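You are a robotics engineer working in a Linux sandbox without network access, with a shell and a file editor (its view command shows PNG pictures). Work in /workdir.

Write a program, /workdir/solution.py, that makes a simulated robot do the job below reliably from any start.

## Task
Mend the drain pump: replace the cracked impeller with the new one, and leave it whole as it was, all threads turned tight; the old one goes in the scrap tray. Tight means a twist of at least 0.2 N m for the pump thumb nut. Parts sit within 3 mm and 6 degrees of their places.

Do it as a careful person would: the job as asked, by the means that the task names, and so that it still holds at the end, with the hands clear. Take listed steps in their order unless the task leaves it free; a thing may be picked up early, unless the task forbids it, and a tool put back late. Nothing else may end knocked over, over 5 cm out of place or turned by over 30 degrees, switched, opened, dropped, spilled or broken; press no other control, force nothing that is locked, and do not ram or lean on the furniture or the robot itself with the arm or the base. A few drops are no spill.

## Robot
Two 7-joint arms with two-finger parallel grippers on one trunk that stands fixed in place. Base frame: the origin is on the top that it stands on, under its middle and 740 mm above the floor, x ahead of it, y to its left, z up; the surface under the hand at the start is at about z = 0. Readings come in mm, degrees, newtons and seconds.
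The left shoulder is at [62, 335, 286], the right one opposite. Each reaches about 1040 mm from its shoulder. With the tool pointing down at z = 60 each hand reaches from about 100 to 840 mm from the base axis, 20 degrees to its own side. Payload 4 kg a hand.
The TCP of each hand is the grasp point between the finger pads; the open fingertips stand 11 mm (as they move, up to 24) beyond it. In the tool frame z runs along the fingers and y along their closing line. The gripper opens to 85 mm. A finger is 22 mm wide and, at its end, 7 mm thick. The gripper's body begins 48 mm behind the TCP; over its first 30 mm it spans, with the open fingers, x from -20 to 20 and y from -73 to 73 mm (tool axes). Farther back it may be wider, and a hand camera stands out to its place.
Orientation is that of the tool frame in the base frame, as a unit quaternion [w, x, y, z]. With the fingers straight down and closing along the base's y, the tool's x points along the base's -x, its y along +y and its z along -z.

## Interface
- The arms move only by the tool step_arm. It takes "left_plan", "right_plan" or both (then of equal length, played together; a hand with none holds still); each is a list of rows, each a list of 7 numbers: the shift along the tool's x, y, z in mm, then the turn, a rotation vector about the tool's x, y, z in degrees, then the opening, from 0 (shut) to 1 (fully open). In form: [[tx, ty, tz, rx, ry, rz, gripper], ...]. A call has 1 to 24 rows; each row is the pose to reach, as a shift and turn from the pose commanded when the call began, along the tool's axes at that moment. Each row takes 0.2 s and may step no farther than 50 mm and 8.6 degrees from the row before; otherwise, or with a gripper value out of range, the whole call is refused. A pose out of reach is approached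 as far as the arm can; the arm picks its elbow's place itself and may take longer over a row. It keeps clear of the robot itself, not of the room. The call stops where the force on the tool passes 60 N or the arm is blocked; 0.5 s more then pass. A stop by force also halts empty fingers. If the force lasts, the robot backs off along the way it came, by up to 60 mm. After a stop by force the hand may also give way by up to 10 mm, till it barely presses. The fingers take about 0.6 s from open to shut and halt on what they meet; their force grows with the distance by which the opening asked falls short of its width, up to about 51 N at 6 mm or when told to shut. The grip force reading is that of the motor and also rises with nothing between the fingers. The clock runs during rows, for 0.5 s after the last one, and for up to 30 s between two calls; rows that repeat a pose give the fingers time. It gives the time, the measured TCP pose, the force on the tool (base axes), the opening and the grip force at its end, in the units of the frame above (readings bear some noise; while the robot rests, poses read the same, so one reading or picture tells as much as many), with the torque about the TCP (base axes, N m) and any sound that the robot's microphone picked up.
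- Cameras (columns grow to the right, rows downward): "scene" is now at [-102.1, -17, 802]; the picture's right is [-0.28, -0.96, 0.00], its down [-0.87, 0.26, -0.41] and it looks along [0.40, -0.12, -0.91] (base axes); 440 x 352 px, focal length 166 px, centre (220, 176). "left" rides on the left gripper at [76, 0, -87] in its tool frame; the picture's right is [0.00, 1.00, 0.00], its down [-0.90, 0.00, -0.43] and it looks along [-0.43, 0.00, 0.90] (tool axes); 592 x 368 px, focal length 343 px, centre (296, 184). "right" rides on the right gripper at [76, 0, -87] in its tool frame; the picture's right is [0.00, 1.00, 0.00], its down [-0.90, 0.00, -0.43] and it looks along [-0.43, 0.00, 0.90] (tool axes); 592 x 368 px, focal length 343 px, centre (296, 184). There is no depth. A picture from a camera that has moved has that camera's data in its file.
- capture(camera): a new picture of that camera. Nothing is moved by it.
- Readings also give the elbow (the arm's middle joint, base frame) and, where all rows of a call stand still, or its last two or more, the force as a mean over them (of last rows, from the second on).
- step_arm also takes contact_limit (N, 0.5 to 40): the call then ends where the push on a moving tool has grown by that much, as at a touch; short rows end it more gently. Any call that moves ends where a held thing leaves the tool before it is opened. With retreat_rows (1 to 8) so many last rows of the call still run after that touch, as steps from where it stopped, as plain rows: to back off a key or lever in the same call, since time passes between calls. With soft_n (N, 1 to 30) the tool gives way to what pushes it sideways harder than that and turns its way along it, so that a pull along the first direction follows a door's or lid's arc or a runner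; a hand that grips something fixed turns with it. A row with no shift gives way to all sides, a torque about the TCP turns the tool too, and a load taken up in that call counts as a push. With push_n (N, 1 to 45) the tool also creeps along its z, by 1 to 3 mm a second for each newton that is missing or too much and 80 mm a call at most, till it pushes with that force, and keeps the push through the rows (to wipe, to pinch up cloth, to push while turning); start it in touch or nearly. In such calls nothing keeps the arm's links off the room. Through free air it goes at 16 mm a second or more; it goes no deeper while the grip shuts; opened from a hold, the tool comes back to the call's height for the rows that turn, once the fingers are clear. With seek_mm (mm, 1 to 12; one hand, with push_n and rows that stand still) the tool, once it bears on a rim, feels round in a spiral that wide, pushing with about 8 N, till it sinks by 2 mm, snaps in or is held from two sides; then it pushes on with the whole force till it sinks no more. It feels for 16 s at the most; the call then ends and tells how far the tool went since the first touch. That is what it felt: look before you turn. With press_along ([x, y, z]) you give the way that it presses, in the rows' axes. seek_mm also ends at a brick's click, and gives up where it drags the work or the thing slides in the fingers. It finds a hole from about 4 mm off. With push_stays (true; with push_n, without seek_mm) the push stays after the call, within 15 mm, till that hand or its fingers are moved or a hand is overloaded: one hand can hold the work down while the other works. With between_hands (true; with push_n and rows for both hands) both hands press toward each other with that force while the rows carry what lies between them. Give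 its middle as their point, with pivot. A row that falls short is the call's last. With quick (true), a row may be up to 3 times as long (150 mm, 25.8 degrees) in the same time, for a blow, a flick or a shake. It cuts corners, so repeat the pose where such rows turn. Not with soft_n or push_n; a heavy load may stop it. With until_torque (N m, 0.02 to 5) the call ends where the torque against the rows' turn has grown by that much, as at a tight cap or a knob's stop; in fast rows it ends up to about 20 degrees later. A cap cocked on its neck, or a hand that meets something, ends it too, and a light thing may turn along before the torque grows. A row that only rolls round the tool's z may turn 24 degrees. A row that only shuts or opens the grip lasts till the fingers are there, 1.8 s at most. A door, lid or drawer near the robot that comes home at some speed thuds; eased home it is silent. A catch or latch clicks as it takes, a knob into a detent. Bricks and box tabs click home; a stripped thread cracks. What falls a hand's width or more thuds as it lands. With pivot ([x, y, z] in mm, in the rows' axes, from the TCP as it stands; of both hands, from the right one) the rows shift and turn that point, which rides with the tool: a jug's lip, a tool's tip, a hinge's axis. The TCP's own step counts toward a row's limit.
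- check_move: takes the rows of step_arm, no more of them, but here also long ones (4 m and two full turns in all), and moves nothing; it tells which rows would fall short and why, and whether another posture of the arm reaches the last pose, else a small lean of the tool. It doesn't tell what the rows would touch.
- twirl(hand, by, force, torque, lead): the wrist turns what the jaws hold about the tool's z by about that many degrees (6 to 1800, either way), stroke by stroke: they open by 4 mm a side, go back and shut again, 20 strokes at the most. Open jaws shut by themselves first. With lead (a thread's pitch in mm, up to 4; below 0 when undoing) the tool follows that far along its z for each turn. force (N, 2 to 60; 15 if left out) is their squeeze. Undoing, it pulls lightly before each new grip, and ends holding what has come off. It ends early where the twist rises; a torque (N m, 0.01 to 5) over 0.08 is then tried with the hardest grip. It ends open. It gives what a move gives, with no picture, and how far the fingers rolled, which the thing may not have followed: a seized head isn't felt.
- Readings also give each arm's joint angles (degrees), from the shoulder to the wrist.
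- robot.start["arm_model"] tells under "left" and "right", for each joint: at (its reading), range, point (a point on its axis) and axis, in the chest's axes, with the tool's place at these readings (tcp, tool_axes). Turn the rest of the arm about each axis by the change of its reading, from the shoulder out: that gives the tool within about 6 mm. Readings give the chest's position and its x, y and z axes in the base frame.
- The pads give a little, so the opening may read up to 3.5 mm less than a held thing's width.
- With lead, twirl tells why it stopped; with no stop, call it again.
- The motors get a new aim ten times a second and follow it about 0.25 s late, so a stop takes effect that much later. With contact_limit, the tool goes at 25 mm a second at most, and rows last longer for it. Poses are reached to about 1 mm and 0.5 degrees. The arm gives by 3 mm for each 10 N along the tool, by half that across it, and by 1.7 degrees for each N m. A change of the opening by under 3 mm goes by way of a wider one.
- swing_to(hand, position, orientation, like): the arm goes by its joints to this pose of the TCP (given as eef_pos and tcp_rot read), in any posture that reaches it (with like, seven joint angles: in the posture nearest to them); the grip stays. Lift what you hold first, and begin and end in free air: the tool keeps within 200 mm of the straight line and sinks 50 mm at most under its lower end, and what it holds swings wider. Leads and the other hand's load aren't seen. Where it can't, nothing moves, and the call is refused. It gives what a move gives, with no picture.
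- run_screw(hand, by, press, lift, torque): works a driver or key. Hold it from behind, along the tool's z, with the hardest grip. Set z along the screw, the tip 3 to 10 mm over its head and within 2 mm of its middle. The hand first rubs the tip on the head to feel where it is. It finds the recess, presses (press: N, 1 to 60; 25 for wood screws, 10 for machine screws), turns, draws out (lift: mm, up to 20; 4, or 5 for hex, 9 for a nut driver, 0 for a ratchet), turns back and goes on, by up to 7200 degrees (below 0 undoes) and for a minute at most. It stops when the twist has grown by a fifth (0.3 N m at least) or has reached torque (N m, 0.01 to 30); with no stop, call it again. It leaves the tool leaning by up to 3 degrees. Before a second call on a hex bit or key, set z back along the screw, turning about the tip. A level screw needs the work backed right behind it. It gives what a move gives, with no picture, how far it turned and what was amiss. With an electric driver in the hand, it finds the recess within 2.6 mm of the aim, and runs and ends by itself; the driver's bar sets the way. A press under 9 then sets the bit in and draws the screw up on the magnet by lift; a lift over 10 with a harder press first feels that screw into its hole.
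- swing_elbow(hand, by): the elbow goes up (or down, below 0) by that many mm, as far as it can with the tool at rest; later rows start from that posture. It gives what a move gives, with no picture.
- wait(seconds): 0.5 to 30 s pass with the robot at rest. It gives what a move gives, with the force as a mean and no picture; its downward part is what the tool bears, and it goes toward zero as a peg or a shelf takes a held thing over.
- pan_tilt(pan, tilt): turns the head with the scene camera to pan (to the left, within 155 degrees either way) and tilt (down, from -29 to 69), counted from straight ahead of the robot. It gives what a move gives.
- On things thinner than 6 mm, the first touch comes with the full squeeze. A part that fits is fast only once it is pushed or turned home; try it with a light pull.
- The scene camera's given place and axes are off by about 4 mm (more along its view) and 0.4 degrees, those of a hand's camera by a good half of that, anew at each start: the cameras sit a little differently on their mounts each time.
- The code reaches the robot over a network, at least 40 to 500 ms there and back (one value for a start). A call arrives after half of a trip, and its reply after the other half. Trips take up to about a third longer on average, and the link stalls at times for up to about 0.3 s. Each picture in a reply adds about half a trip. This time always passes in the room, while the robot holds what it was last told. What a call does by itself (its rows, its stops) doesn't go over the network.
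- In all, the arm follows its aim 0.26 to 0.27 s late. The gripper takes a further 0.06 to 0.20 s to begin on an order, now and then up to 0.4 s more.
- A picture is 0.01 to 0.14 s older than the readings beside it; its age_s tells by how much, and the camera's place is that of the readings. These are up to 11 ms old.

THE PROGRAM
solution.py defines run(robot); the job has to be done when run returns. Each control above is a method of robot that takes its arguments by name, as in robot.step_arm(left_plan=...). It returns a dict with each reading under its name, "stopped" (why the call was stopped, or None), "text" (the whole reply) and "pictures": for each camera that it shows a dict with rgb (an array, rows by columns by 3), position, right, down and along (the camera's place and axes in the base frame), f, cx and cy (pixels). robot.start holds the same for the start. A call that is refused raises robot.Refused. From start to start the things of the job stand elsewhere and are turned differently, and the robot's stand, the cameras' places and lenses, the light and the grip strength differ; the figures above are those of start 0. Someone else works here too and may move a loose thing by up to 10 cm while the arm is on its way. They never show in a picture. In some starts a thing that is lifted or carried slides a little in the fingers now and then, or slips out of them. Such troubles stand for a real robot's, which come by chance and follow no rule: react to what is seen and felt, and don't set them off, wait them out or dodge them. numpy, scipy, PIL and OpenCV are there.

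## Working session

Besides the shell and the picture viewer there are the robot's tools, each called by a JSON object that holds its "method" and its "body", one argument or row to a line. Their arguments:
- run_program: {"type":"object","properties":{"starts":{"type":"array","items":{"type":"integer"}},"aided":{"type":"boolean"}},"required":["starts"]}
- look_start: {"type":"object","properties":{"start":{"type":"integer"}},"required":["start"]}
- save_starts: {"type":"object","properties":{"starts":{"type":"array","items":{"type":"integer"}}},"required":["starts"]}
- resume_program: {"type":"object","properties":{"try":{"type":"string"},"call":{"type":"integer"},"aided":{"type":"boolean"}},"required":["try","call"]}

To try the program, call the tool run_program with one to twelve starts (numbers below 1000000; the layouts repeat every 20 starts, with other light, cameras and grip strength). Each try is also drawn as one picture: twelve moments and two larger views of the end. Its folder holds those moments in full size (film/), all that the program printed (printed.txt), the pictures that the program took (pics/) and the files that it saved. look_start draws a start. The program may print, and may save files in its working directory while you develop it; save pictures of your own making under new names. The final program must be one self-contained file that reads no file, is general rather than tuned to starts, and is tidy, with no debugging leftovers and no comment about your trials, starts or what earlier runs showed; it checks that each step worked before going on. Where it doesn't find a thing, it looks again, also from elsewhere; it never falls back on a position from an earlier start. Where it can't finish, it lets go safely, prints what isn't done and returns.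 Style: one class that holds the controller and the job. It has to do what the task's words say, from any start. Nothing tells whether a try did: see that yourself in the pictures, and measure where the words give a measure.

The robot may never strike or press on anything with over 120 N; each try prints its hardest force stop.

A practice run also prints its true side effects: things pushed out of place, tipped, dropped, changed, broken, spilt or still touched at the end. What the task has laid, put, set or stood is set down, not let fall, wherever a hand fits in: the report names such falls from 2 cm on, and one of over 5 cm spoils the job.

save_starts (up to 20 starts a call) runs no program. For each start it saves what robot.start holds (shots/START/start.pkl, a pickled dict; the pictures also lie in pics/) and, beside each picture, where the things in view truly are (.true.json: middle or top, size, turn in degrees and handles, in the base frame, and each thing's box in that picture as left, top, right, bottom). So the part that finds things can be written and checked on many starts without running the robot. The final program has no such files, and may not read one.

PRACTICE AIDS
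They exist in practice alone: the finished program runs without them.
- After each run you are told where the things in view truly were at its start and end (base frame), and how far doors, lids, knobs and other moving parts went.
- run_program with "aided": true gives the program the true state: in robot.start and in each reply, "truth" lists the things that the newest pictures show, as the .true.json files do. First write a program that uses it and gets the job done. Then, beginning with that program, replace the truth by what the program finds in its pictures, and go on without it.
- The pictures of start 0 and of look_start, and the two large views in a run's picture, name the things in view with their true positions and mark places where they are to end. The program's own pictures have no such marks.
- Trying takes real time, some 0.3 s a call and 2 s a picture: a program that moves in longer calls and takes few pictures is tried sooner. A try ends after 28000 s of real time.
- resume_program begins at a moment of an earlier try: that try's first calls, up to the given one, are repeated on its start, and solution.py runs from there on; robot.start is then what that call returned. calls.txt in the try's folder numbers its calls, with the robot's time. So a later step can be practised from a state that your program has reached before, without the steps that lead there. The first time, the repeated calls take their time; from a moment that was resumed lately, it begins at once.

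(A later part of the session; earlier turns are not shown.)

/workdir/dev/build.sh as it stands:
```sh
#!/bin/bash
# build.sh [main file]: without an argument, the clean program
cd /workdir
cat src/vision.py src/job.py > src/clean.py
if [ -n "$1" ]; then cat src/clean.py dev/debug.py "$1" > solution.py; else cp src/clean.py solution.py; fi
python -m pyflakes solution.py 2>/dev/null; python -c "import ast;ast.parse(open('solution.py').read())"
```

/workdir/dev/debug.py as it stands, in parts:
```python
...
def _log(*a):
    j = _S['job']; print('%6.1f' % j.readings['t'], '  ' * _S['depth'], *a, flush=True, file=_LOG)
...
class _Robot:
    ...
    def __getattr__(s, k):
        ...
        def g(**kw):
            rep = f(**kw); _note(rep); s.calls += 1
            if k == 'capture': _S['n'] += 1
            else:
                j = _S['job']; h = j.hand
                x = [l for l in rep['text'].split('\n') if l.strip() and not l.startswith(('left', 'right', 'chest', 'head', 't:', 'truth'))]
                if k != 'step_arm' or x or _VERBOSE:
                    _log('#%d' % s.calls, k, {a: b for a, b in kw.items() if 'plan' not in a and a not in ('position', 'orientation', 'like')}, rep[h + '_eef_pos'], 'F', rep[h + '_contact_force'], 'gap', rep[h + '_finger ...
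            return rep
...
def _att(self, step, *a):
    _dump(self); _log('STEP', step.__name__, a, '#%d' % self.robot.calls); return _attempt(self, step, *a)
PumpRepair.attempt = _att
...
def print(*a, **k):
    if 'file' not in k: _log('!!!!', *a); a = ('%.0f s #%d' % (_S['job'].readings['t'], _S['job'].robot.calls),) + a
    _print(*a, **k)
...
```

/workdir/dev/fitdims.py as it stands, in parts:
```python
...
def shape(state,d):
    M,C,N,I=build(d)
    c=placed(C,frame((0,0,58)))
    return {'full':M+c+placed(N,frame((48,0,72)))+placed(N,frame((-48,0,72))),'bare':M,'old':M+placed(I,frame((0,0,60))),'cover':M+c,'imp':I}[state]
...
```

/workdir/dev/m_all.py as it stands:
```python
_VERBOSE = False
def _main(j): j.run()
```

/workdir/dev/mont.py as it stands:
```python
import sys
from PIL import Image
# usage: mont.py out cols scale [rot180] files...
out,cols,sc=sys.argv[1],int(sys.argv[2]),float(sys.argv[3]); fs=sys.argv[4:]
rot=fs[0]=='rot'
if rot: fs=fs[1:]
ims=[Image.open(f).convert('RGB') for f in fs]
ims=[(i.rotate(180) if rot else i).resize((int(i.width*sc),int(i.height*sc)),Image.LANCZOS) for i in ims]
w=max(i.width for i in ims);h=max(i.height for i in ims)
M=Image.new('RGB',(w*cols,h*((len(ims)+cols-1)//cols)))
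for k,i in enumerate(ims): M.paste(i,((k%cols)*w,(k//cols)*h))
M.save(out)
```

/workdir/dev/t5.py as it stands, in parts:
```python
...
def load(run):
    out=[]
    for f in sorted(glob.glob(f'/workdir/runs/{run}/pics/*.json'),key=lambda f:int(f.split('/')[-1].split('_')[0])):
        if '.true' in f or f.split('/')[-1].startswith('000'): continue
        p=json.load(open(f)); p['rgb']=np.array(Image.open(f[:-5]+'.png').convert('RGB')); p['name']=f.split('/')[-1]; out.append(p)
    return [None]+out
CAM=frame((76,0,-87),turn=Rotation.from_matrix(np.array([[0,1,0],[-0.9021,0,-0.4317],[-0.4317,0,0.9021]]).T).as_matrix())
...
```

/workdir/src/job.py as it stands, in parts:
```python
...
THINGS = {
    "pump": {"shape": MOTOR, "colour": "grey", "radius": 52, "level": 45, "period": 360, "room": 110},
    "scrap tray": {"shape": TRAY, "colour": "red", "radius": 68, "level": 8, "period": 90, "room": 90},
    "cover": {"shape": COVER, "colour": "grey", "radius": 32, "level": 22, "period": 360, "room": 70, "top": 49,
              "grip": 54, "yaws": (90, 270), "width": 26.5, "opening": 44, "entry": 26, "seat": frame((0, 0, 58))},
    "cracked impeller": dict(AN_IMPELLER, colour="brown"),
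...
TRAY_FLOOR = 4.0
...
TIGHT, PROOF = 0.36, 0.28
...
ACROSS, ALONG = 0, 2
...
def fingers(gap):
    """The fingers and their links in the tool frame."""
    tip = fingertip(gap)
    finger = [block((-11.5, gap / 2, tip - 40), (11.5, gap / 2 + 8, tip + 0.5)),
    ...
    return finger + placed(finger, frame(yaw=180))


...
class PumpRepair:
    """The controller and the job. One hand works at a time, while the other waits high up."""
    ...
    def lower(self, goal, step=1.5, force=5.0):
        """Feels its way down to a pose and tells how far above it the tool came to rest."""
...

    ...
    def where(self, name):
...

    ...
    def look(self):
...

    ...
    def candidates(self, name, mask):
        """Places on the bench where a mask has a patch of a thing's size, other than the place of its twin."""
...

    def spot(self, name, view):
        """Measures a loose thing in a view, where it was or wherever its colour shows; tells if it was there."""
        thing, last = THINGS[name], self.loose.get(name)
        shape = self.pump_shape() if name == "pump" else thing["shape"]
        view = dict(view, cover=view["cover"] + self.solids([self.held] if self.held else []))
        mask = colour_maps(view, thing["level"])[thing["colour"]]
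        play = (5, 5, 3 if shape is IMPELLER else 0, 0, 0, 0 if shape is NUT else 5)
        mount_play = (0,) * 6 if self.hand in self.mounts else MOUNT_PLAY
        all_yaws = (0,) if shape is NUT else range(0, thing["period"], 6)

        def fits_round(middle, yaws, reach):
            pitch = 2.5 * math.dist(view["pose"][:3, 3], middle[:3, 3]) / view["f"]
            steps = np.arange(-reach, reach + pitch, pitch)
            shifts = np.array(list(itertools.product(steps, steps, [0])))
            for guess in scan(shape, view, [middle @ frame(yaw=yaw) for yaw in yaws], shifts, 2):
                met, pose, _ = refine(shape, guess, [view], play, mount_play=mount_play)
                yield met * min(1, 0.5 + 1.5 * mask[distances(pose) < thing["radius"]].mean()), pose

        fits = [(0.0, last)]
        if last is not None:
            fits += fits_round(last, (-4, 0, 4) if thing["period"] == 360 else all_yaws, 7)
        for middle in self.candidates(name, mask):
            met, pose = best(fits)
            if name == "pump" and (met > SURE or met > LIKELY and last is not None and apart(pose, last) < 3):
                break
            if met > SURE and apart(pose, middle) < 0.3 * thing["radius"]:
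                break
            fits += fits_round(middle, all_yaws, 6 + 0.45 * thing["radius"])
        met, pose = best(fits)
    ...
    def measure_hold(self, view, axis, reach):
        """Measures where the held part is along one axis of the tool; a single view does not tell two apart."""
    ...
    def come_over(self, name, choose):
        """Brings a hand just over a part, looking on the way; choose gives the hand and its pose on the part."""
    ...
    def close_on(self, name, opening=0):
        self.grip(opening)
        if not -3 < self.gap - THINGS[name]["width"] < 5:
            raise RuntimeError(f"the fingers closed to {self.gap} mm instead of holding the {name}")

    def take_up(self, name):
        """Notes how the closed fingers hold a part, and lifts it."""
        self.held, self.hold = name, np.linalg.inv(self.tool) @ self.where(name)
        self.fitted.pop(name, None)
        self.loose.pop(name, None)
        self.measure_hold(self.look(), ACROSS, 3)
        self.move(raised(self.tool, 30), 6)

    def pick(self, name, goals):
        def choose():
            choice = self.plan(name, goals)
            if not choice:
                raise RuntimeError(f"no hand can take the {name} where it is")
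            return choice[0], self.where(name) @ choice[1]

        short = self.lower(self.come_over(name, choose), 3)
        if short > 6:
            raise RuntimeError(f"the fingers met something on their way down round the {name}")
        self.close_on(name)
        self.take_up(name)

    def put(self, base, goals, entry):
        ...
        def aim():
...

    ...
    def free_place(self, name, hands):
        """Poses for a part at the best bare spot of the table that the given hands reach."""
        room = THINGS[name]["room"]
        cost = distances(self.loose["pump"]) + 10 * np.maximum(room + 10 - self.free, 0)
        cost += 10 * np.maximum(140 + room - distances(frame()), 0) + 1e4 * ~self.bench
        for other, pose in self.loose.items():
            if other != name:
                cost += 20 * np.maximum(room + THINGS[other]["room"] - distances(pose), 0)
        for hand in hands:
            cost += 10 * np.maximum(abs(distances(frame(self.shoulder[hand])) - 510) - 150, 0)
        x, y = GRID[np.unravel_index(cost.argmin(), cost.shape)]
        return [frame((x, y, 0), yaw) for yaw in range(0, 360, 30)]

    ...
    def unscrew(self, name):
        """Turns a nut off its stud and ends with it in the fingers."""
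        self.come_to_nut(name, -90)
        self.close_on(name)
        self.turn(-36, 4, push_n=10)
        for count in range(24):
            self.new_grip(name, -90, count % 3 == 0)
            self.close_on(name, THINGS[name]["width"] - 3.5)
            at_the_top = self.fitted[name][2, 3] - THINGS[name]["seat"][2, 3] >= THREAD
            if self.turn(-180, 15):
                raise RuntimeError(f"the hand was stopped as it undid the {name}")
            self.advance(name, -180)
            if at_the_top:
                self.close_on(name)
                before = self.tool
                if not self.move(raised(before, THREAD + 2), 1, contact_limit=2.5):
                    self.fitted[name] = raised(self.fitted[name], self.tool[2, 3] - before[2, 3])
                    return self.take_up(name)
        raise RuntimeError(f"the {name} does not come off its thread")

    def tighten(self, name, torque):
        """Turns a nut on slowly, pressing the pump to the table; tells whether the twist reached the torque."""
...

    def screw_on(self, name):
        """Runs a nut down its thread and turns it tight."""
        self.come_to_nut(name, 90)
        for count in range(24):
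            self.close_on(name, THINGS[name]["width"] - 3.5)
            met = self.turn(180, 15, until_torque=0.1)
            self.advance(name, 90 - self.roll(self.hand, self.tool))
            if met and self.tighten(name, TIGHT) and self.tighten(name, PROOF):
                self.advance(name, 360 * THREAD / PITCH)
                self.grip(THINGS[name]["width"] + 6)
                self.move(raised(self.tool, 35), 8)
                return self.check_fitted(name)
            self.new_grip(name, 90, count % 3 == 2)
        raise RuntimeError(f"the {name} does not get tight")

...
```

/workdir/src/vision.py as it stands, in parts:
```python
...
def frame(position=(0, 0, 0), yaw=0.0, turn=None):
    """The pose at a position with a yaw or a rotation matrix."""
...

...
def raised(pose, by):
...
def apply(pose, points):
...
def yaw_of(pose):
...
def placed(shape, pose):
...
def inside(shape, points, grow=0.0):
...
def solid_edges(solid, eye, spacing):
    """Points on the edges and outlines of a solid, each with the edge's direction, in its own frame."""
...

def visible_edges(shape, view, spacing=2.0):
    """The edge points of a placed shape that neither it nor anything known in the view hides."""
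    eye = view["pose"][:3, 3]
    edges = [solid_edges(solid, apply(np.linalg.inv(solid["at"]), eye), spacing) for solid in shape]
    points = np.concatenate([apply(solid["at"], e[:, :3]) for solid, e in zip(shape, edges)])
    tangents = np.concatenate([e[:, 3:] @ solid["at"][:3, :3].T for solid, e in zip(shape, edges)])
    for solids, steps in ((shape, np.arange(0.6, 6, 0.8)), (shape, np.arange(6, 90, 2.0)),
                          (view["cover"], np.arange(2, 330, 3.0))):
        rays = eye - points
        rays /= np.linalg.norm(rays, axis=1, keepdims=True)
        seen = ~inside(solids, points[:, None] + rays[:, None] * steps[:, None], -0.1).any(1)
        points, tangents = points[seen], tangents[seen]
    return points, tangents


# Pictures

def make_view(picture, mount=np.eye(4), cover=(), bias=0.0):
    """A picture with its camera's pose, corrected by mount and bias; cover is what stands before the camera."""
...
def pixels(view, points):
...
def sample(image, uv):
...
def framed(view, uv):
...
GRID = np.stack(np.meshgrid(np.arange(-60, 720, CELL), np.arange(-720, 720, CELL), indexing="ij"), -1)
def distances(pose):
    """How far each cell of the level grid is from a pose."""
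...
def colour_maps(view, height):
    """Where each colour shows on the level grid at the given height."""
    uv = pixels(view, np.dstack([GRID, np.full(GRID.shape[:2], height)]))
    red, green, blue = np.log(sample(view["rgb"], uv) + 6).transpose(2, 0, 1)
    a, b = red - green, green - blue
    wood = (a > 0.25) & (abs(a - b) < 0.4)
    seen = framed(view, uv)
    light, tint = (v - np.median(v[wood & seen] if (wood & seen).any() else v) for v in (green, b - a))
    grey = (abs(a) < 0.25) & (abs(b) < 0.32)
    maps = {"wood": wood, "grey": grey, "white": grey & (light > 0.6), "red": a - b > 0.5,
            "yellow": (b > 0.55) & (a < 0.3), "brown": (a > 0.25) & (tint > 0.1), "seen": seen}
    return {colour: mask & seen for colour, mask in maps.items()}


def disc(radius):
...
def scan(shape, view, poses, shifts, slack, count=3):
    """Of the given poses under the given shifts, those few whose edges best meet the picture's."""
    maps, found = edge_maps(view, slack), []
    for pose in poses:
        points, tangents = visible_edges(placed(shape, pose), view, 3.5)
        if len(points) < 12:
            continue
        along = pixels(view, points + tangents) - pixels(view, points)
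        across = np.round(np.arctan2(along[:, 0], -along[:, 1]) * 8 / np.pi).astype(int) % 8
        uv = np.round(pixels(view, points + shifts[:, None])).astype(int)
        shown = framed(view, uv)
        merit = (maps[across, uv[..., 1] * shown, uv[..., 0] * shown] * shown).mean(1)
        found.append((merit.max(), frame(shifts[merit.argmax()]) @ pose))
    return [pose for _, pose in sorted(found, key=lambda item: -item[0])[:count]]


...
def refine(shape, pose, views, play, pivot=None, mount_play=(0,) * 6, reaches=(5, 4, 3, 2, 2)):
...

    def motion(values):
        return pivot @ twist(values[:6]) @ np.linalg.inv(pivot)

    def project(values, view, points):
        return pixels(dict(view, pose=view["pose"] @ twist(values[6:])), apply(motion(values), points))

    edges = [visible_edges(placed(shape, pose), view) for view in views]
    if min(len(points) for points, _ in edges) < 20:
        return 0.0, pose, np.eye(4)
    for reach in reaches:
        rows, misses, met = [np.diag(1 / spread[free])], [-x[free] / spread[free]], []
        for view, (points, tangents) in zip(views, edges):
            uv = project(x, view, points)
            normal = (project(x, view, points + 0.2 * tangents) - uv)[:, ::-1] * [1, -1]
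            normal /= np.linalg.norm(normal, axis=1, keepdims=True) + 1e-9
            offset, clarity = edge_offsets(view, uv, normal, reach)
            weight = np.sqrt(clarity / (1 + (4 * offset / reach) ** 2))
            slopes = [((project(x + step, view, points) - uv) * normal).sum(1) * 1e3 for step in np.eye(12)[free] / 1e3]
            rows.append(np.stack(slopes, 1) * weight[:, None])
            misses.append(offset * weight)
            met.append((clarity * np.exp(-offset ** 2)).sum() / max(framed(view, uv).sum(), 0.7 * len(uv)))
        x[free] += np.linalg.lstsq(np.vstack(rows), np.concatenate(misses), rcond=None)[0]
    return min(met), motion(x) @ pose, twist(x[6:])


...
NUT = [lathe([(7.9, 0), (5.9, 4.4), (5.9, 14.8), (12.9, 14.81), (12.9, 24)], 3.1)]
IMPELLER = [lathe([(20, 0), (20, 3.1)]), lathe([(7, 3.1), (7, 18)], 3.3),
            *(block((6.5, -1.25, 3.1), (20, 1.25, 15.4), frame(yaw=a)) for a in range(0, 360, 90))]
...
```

View /workdir/runs/018_start3/film.png

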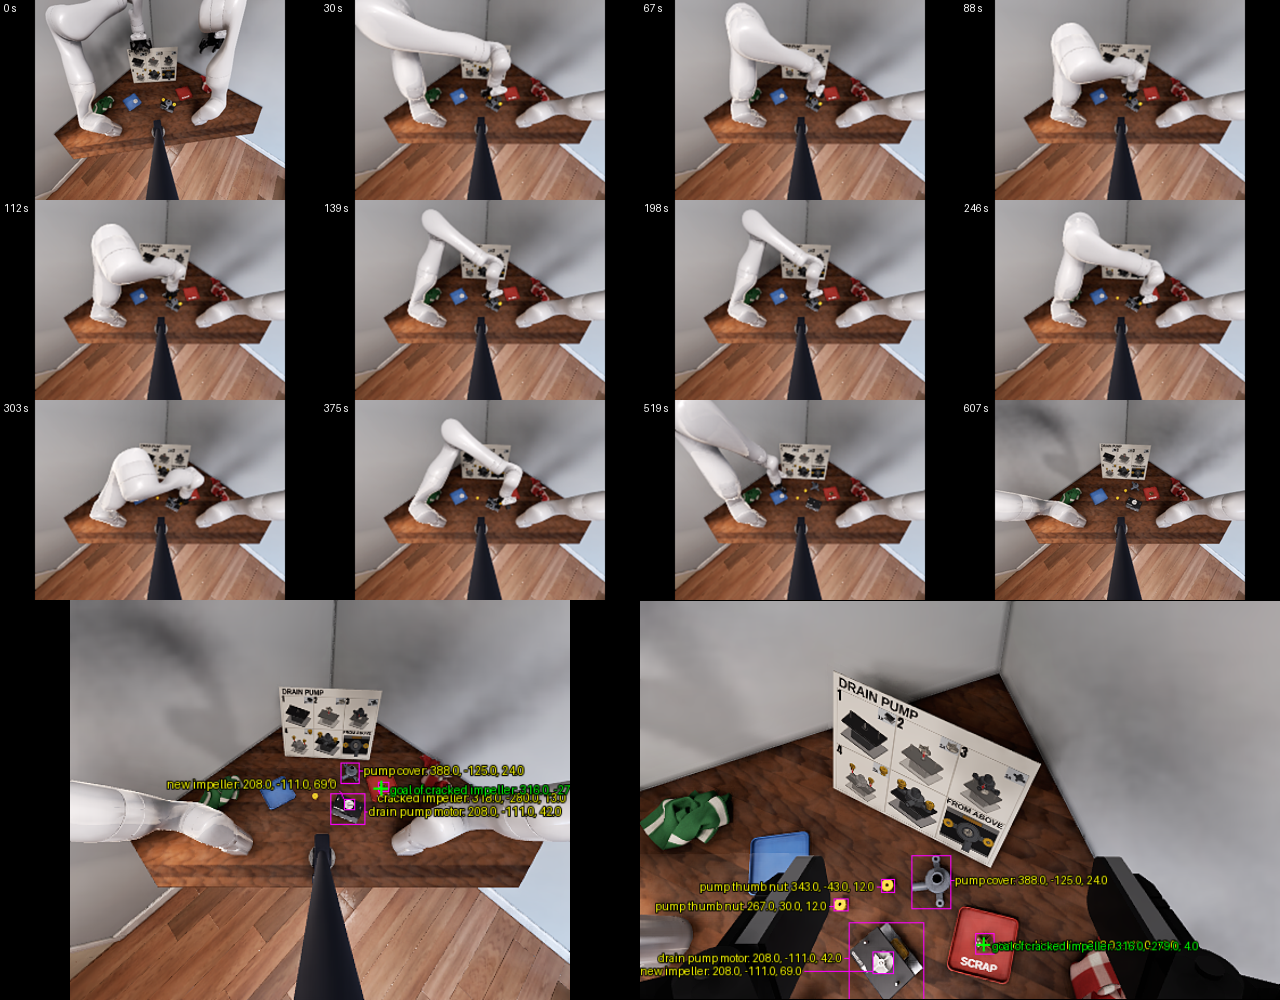

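```bash
cd /workdir; d=runs/018_start3; python dev/mont.py /tmp/m.png 3 0.55 $d/fit_044* $d/fit_045* $d/fit_046* $d/fit_047* $d/fit_036* $d/fit_032* $d/fit_033_hold* $d/fit_040* $d/fit_015*; grep advance $d/log.txt | cut -c1-160 | sed -n 10,26p
```

```text
 181.9    advance -180 z 77.0 (235.3 -67.8 111.0 y-156.9 l0.3) gf 11.9 elb [90, 102, 640] nut rel 39 z 89.0 motor [211.0, -109.0, 42.0] -121.0
 193.2    advance -180 z 77.5 (235.6 -67.1 111.5 y-156.7 l0.2) gf 12.1 elb [85, 103, 638] nut rel 219 z 90.0 motor [210.0, -109.0, 42.0] -120.0
 203.3    advance -180 z 78.0 (236.1 -68.7 111.6 y-156.5 l0.3) gf 11.8 elb [69, 95, 634] nut rel 41 z 90.0 motor [212.0, -110.0, 42.0] -122.0
 215.2    advance -180 z 78.0 (236.9 -68.4 112.1 y-156.7 l0.3) gf 8.9 elb [72, 96, 632] nut rel 219 z 91.0 motor [211.0, -109.0, 42.0] -121.0
 268.2    advance -180 z 72.5 (186.6 -150.8 111.1 y-165.3 l0.5) gf 10.3 elb [21, 52, 594] nut rel 212 z 85.0 motor [211.0, -110.0, 42.0] -121.0
 279.5    advance -180 z 73.0 (185.8 -150.9 111.7 y-165.4 l0.2) gf 12.5 elb [38, 58, 603] nut rel 31 z 85.0 motor [210.0, -110.0, 42.0] -121.0
 291.1    advance -180 z 73.5 (185.1 -151.7 112.1 y-165.4 l0.4) gf 12.2 elb [36, 58, 606] nut rel 209 z 86.0 motor [210.0, -110.0, 42.0] -119.0
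 303.3    advance -180 z 74.0 (187.2 -151.4 110.9 y-165.5 l0.4) gf 12.6 elb [50, 61, 607] nut rel 29 z 86.0 motor [210.0, -109.0, 42.0] -119.0
 313.8    advance -180 z 74.5 (186.6 -150.8 112.2 y-165.2 l0.2) gf 12.3 elb [39, 58, 605] nut rel 209 z 87.0 motor [209.0, -109.0, 42.0] -119.0
 325.3    advance -180 z 75.0 (186.8 -153.0 111.6 y-165.5 l0.4) gf 12.5 elb [28, 52, 598] nut rel 26 z 87.0 motor [209.0, -110.0, 42.0] -117.0
 337.4    advance -180 z 75.5 (187.9 -153.6 111.5 y-165.7 l0.5) gf 12.3 elb [36, 54, 602] nut rel 205 z 88.0 motor [208.0, -111.0, 42.0] -116.0
 348.6    advance -180 z 76.0 (187.9 -153.7 111.1 y-165.6 l0.2) gf 12.2 elb [42, 56, 606] nut rel 24 z 88.0 motor [209.0, -110.0, 42.0] -115.0
 359.9    advance -180 z 76.5 (187.5 -153.5 111.5 y-165.1 l0.3) gf 12.7 elb [52, 61, 610] nut rel 204 z 89.0 motor [209.0, -110.0, 42.0] -115.0
 370.4    advance -180 z 77.0 (188.7 -153.9 111.3 y-165.1 l0.3) gf 12.1 elb [30, 48, 596] nut rel 24 z 89.0 motor [209.0, -110.0, 42.0] -115.0
 381.8    advance -180 z 77.5 (187.9 -153.3 111.9 y-165.3 l0.3) gf 12.0 elb [41, 56, 604] nut rel 204 z 90.0 motor [208.0, -110.0, 42.0] -115.0
 393.3    advance -180 z 78.0 (188.1 -153.6 111.1 y-164.9 l0.5) gf 12.0 elb [47, 59, 606] nut rel 24 z 91.0 motor [208.0, -111.0, 42.0] -115.0
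 403.9    advance -180 z 78.0 (188.2 -153.8 112.3 y-165.3 l0.1) gf 8.5 elb [46, 56, 605] nut rel 205 z 91.0 motor [208.0, -111.0, 42.0] -115.0
```

View /tmp/m.png

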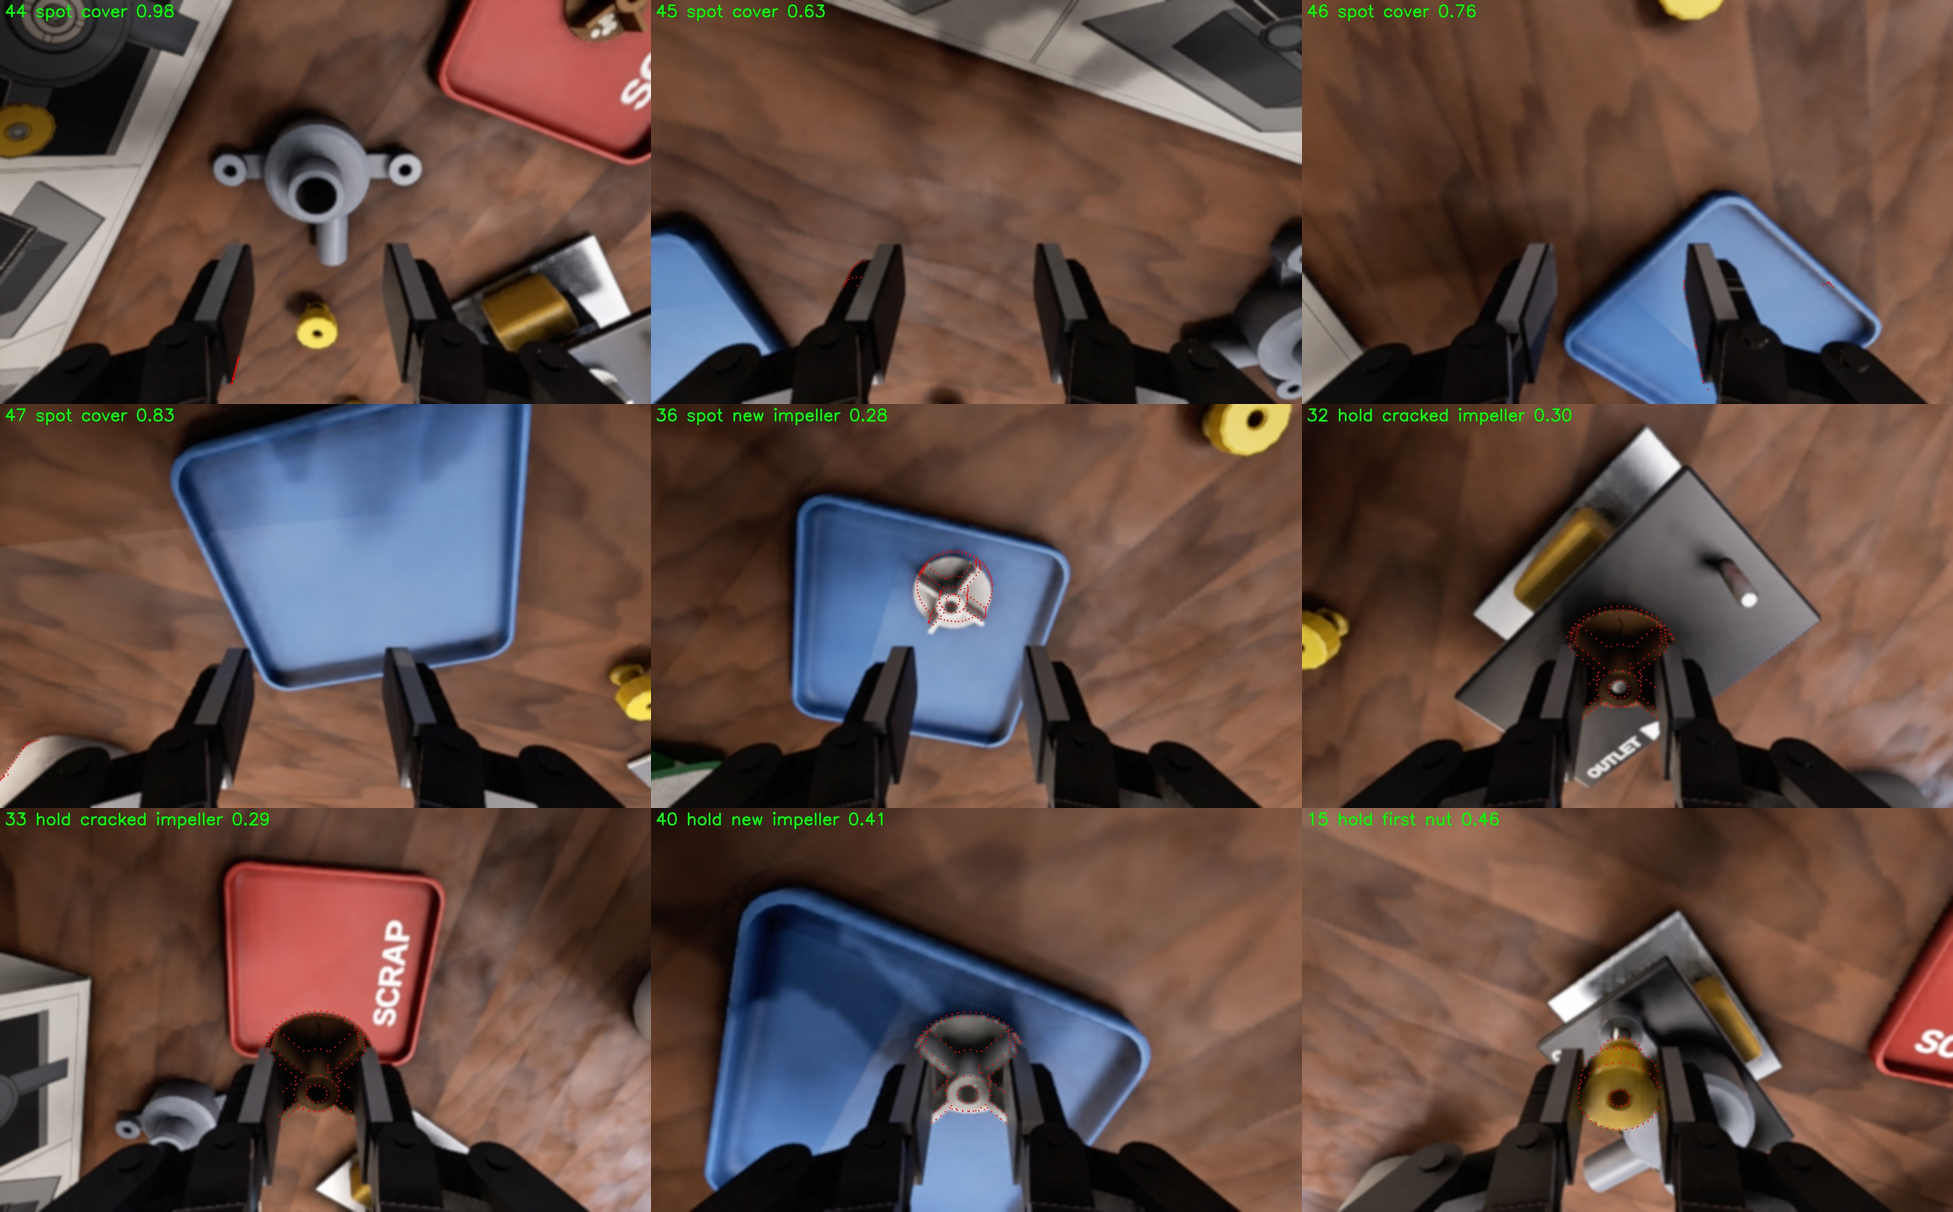

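```bash
cd /workdir; python - <<'E'
p='src/vision.py'; s=open(p).read()
a=s.index('def visible_edges('); b=s.index('# Pictures')
s=s[:a]+'''def visible_edges(shape, view, spacing=2.0):
    """The edge points of a placed shape that nothing hides, their directions, and how many face the camera."""
    eye = view["pose"][:3, 3]

    def unhidden(solids, steps):
        rays = (eye - points) / np.linalg.norm(eye - points, axis=1, keepdims=True)
        seen = ~inside(solids, points[:, None] + rays[:, None] * steps[:, None], -0.1).any(1)
        return points[seen], tangents[seen]

    edges = [solid_edges(solid, apply(np.linalg.inv(solid["at"]), eye), spacing) for solid in shape]
    points = np.concatenate([apply(solid["at"], e[:, :3]) for solid, e in zip(shape, edges)])
    tangents = np.concatenate([e[:, 3:] @ solid["at"][:3, :3].T for solid, e in zip(shape, edges)])
    for steps in (np.arange(0.6, 6, 0.8), np.arange(6, 90, 2.0)):
        points, tangents = unhidden(shape, steps)
    return *unhidden(view["cover"], np.arange(2, 330, 3.0)), len(points)


'''+s[b:]
s=s.replace('''        points, tangents = visible_edges(placed(shape, pose), view, 3.5)''','''        points, tangents, facing = visible_edges(placed(shape, pose), view, 3.5)''')
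s=s.replace('''* shown).mean(1)''','''* shown).sum(1) / max(len(points), 0.6 * facing)''')
s=s.replace("if min(len(points) for points, _ in edges) < 20:","if min(len(points) for points, _, _ in edges) < 20:")
s=s.replace("for view, (points, tangents) in zip(views, edges):","for view, (points, tangents, facing) in zip(views, edges):")
s=s.replace("max(framed(view, uv).sum(), 0.7 * len(uv)))","max(framed(view, uv).sum(), 0.55 * facing))")
s=s.replace('''    seen = framed(view, uv)
    light,''','''    hidden = np.zeros(view["rgb"].shape[:2], np.uint8)
    for solid in view["cover"]:
        if "low" in solid:
            corners = apply(solid["at"], list(itertools.product(*zip(solid["low"], solid["high"]))))
            cv2.fillConvexPoly(hidden, cv2.convexHull(pixels(view, corners).astype(np.int32)), 1)
    seen = framed(view, uv) & (sample(hidden, uv) == 0)
    light,''')
s=s.replace('''"red": a - b > 0.5,
''','''"red": a - b > 0.5, "blue": a + b < -0.45,
''')
open(p,'w').write(s)

p='src/job.py'; s=open(p).read()
s=s.replace('''        mask = colour_maps(view, thing["level"])[thing["colour"]]
        play = (5, 5, 3 if shape is IMPELLER else 0, 0, 0, 0 if shape is NUT else 5)
''','''        mask, floor = colour_maps(view, thing["level"])[thing["colour"]], colour_maps(view, TRAY_FLOOR)
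        play = (5, 5, 0, 0, 0, 0 if shape is NUT else 5)
''')
s=s.replace('''        def fits_round(middle, yaws, reach):
''','''        def fits_round(middle, yaws, reach):
            ring = floor["seen"] & (abs(distances(middle) - thing["radius"] - 7) < 5)
            in_a_tray = "grip" in thing and (floor["red"] | floor["blue"])[ring].sum() > floor["wood"][ring].sum()
            middle = raised(middle, TRAY_FLOOR * in_a_tray - middle[2, 3])
''')
s=s.replace("if not -3 < self.gap - THINGS[name][\"width\"] < 5:","if abs(self.gap - THINGS[name][\"width\"]) > 2.5:")
s=s.replace('''    def take_up(self, name):
        """Notes how the closed fingers hold a part, and lifts it."""
        self.held, self.hold = name, np.linalg.inv(self.tool) @ self.where(name)
        self.fitted.pop(name, None)
        self.loose.pop(name, None)
        self.measure_hold(self.look(), ACROSS, 3)
''','''    def take_up(self, name, aim):
        """Notes how the closed fingers hold a part, and lifts it; an impeller's blades centre it on the aim."""
        centred = THINGS[name]["shape"] is IMPELLER
        self.held, self.hold = name, np.linalg.inv(aim if centred else self.tool) @ self.where(name)
        self.fitted.pop(name, None)
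        self.loose.pop(name, None)
        self.measure_hold(self.look(), ALONG if centred else ACROSS, 3)
''')
s=s.replace('''        short = self.lower(self.come_over(name, choose), 3)
        if short > 6:
''','''        aim = self.come_over(name, choose)
        if self.lower(aim, 3) > 6:
''').replace("        self.take_up(name)\n","        self.take_up(name, aim)\n").replace("return self.take_up(name)","return self.take_up(name, self.tool)")
s=s.replace('''        cost += 10 * np.maximum(140 + room - distances(frame()), 0) + 1e4 * ~self.bench
''','''        cost += 1e4 * ~self.bench
        for pillar in (np.zeros(3), *self.shoulder.values()):
            cost += 10 * np.maximum(150 + room - distances(frame(pillar)), 0)
''')
s=s.replace('''            if met and self.tighten(name, TIGHT) and self.tighten(name, PROOF):
''','''            if met and [self.tighten(name, torque) for torque in (TIGHT, PROOF)][-1]:
''')
open(p,'w').write(s)
p='dev/debug.py'; s=open(p).read()
s=s.replace("'F', rep[h + '_contact_force'],","'F', rep[h + '_contact_force'], 'T', rep[h + '_ft_torque'][2],").replace("str(x)[:230]","str(x)[:150]")
s=s.replace("_log('STEP', step.__name__, a,","_log('STEP', a,")
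open(p,'w').write(s)
E
dev/build.sh dev/m_all.py; cat > dev/t8.py <<'E'
from t5 import *
import pickle
def job_at(run,state,hand,gap):
    j=PumpRepair.__new__(PumpRepair); j.__dict__.update(pickle.load(open(f'/workdir/runs/{run}/state_{state:04d}.pkl','rb'))); j.hand=hand; j.readings={hand+'_finger_gap':gap}; return j
def view_j(j,p):
    m,b=j.mounts[j.hand]; v=make_view(p,bias=b); tool=v['pose']@np.linalg.inv(CAM)
    return make_view(p,m,placed(fingers(j.gap),tool),b)
if __name__=='__main__':
    import clean,time
    r0=clean.refine
    def rf(*a,**k):
        r=r0(*a,**k); L.append(round(r[0],2)); return r
    clean.refine=rf
    P=load('018_start3')
    for st,ks,name,gap in ((341,(44,45,46,47),'cover',44),(308,(36,37,38,39),'new impeller',36),(18,(8,9,10,11),'pump',32),(308,(35,),'cracked impeller',36)):
        for k in ks:
            j=job_at('018_start3',st,'left',gap); L=[]; t=time.time()
            print(k,name,j.spot(name,view_j(j,P[k])),j.loose[name][:3,3],'%.1f'%yaw_of(j.loose[name]),L,'%.1fs'%(time.time()-t))
    j=job_at('018_start3',341,'left',44); v=view_j(j,P[44]); m=colour_maps(v,0)
    cv2.imwrite('/tmp/m.png',np.vstack([np.hstack([m['seen'],m['wood']]),np.hstack([m['grey'],m['red']|m['blue']])]).astype(np.uint8)*255)
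E
cd dev; python t8.py
```

```text
44 cover True [ 396.26 -138.46    0.  ] -149.9 [np.float64(0.49), np.float64(0.4), np.float64(0.34), np.float64(0.5), np.float64(0.43), np.float64(0.32), np.float64(0.14), np.float64(0.13), np.float64(0.15), np.float64(0.16), np.float64(0.2), np.float64(0.17)] 4.2s
45 cover False [ 396.08 -138.27   -0.  ] -149.9 [np.float64(0.2), np.float64(0.15), np.float64(0.17), np.float64(0.2), np.float64(0.21), np.float64(0.09), np.float64(0.08), np.float64(0.07), np.float64(0.1), np.float64(0.08), np.float64(0.09), np.float64(0.06)] 5.0s
46 cover False [ 396.08 -138.27   -0.  ] -149.9 [np.float64(0.0), np.float64(0.0), np.float64(0.0), np.float64(0.1), np.float64(0.11), np.float64(0.09)] 1.7s
47 cover False [ 396.08 -138.27   -0.  ] -149.9 [np.float64(0.0), np.float64(0.0), np.float64(0.0), np.float64(0.09), np.float64(0.1), np.float64(0.08)] 1.8s
36 new impeller False [291. 162.   0.] -0.0 [np.float64(0.25), np.float64(0.25), np.float64(0.26), np.float64(0.14), np.float64(0.15), np.float64(0.14), np.float64(0.1), np.float64(0.11), np.float64(0.11)] 0.6s
37 new impeller True [295.27 172.84   4.  ] 10.0 [np.float64(0.74), np.float64(0.75), np.float64(0.69)] 0.2s
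38 new impeller False [291. 162.   0.] -0.0 [np.float64(0.27), np.float64(0.24), np.float64(0.23), np.float64(0.07), np.float64(0.1), np.float64(0.07), np.float64(0.2), np.float64(0.21), np.float64(0.19), np.float64(0.07), np.float64(0.18), np.float64(0.2)] 0.8s
39 new impeller False [291. 162.   0.] -0.0 [np.float64(0.2), np.float64(0.25), np.float64(0.21), np.float64(0.16), np.float64(0.15), np.float64(0.17)] 0.4s
8 pump True [ 209.36 -111.32    0.  ] -123.3 [np.float64(0.68), np.float64(0.41), np.float64(0.65)] 0.3s
9 pump True [ 209.22 -111.29    0.  ] -123.3 [np.float64(0.68), np.float64(0.32), np.float64(0.39)] 0.3s
10 pump True [ 208.95 -111.25    0.  ] -123.3 [np.float64(0.64), np.float64(0.36), np.float64(0.33)] 0.3s
11 pump True [ 209.21 -110.78    0.  ] -123.0 [np.float64(0.6), np.float64(0.35), np.float64(0.29)] 0.3s
35 cracked impeller True [ 318.57 -280.26    4.  ] 70.5 [np.float64(0.44), np.float64(0.4), np.float64(0.43), np.float64(0.44), np.float64(0.35), np.float64(0.44)] 0.4s
```

```bash
cd /workdir/dev; python - <<'E'
from t8 import *
P=load('018_start3'); T=[]
for k in (36,38,39,37):
    j=job_at('018_start3',308,'left',36); v=view_j(j,P[k])
    R,G,B=np.log(v['rgb']+6).transpose(2,0,1); a,b=R-G,G-B
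    wood=(a>.25)&(abs(a-b)<.4); light=G-np.median(G[wood]); grey=(abs(a)<.25)&(abs(b)<.32)
    im=np.dstack([(a+b<-.45)*255,(grey&(light>.6))*255,grey*255]).astype(np.uint8)
    T.append(np.vstack([P[k]['rgb'][:,:,::-1],im]))
    print([p[:2,3] for p in j.candidates('new impeller',colour_maps(v,10)['white'])])
cv2.imwrite('/tmp/m.png',cv2.resize(np.hstack(T),None,fx=.8,fy=.8))
E
```

```text
[array([270., 171.]), array([246., 204.])]
[array([249., 207.]), array([273., 159.]), array([309., 387.])]
[array([267., 192.])]
[array([294., 174.]), array([270., 228.]), array([201., -48.])]
```

View /tmp/m.png

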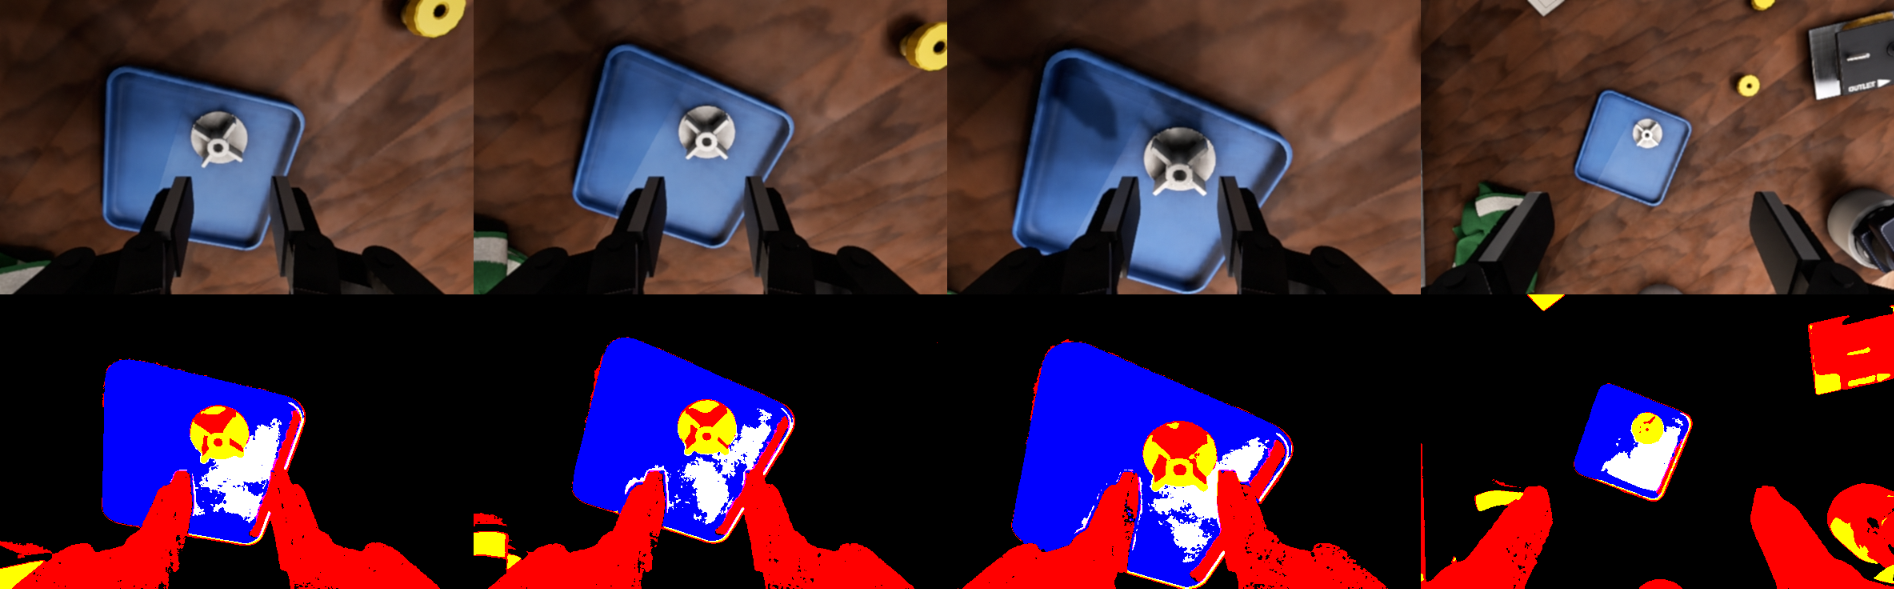

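```bash
cd /workdir; sed -i 's/"white": grey & (light > 0.6)/"white": grey \& (light > 0.5) \& (a + b > -0.25)/' src/vision.py; sed -i 's/else all_yaws, 7)/else all_yaws, 7 if name == "pump" else 12)/' src/job.py; dev/build.sh dev/m_all.py; cd dev; sed -i 's/round(r\[0\],2)/round(float(r[0]),2)/' t8.py; python t8.py | grep impeller; cat > t9.py <<'E'
from t5 import *
import pickle
def scene(p,truth,tag):
    j=PumpRepair.__new__(PumpRepair); j.loose={}
    view=make_view(p)
    wood = cv2.medianBlur(colour_maps(view, 0)["wood"].astype(np.uint8), 3)
    j.bench = (cv2.morphologyEx(wood, cv2.MORPH_CLOSE, disc(100)) > 0) & (GRID[..., 0] > 70)
    o=[]
    for name,tn in (("pump",'drain pump motor'), ("scrap tray",'scrap tray'), ("new impeller",'new impeller')):
        mask = colour_maps(view, THINGS[name]["level"])[THINGS[name]["colour"]]
        for pose in j.loose.values(): mask &= distances(pose) > 75
        c=j.candidates(name, mask)[:1]
        for pose in c: j.loose[name]=pose
        t=[x for x in truth if x['name']==tn]
        o.append('%5.0f'%math.dist(c[0][:2,3],t[0]['centre'][:2]) if c and t else '  ---' if t else '  hid')
    print(tag,*o,end=' |')
for s in range(20):
    r=pickle.load(open(f'/workdir/shots/{s}/start.pkl','rb')); truth=[x for c in ('scene','left','right') for x in json.load(open(f'/workdir/shots/{s}/pics/000_{c}.true.json'))['things']]
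    scene(r['pictures']['scene'],truth,'%2d'%s)
    for run in sorted(glob.glob(f'/workdir/runs/01[6-9]_start{s}')):
        P=[p for p in load(run.split('/')[-1])[1:3] if 'scene' in p['name']]
        if P: scene(P[0],truth,run[-11:])
    print()
E
python t9.py
```

```text
36 new impeller True [295.06 172.35   4.  ] 9.7 [0.63, 0.62, 0.5] 0.2s
37 new impeller True [295.27 172.84   4.  ] 10.0 [0.75, 0.75, 0.7] 0.2s
38 new impeller True [294.93 172.35   4.  ] 9.9 [0.63, 0.63, 0.49] 0.2s
39 new impeller True [295.15 172.32   4.  ] 9.2 [0.57, 0.57, 0.41] 0.2s
35 cracked impeller True [ 318.52 -280.3     4.  ] -108.6 [0.45, 0.37, 0.43, 0.44, 0.35, 0.44] 0.5s
 0    17    10     9 |/017_start0    14     8     8 |
 1    17     7     5 |/016_start1    17     5     5 |/017_start1    17     7     5 |
 2    21     1     6 |/018_start2    20     1     4 |
 3    14    19    13 |/018_start3    11    14    10 |
 4    12     5     3 |/016_start4    12     7     2 |
 5    17     1     3 |
 6    17    12     6 |
 7    14    10     3 |
 8    14     7    10 |
 9    23    13    11 |
10    24     6    10 |
11    17    19     8 |
12    17     5     4 |016_start12    17     5   556 |
13    22     6     4 |
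14    22     9     8 |
15    18     8     4 |
16    11    10     9 |
17    13     1     3 |
18    16     9     9 |
19    10     7     5 |016_start19    10     7     5 |
```

```bash
cd /workdir; ls; ls runs dev; wc -l src/*.py; cat dev/build.sh; cat dev/m_all.py
```

```text
dev
pics
runs
shots
solution.py
src
start0
dev:
base.py
build.sh
chk1.py
debug.py
dims.json
e1.py
e10.py
e11.py
e12.py
e13.py
e2.py
e3.py
e4.py
e5.py
e6.py
e7.py
e8.py
e9.py
fitdims.py
fitdims2.py
m_all.py
m_survey.py
models.py
mont.py
ortho.py
ov.py
t1.py
t2.py
t3.py
t4.py
t5.py
t6.py
t7.py
t8.py
t9.py
vis.py

runs:
002_start1
003_start0
004_start0
005_start0
006_start0
007_start0
008_start0
009_start0
010_start0
011_start0
012_start0
013_start0
014_start0
015_start0
016_start1
016_start12
016_start19
016_start4
017_start0
017_start1
018_start2
018_start3
 1015 src/clean.py
  695 src/job.py
  320 src/vision.py
 2030 total
#!/bin/bash
# build.sh [main file]: without an argument, the clean program
cd /workdir
cat src/vision.py src/job.py > src/clean.py
if [ -n "$1" ]; then cat src/clean.py dev/debug.py "$1" > solution.py; else cp src/clean.py solution.py; fi
python -m pyflakes solution.py 2>/dev/null; python -c "import ast;ast.parse(open('solution.py').read())"
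_VERBOSE = False
def _main(j): j.run()
```

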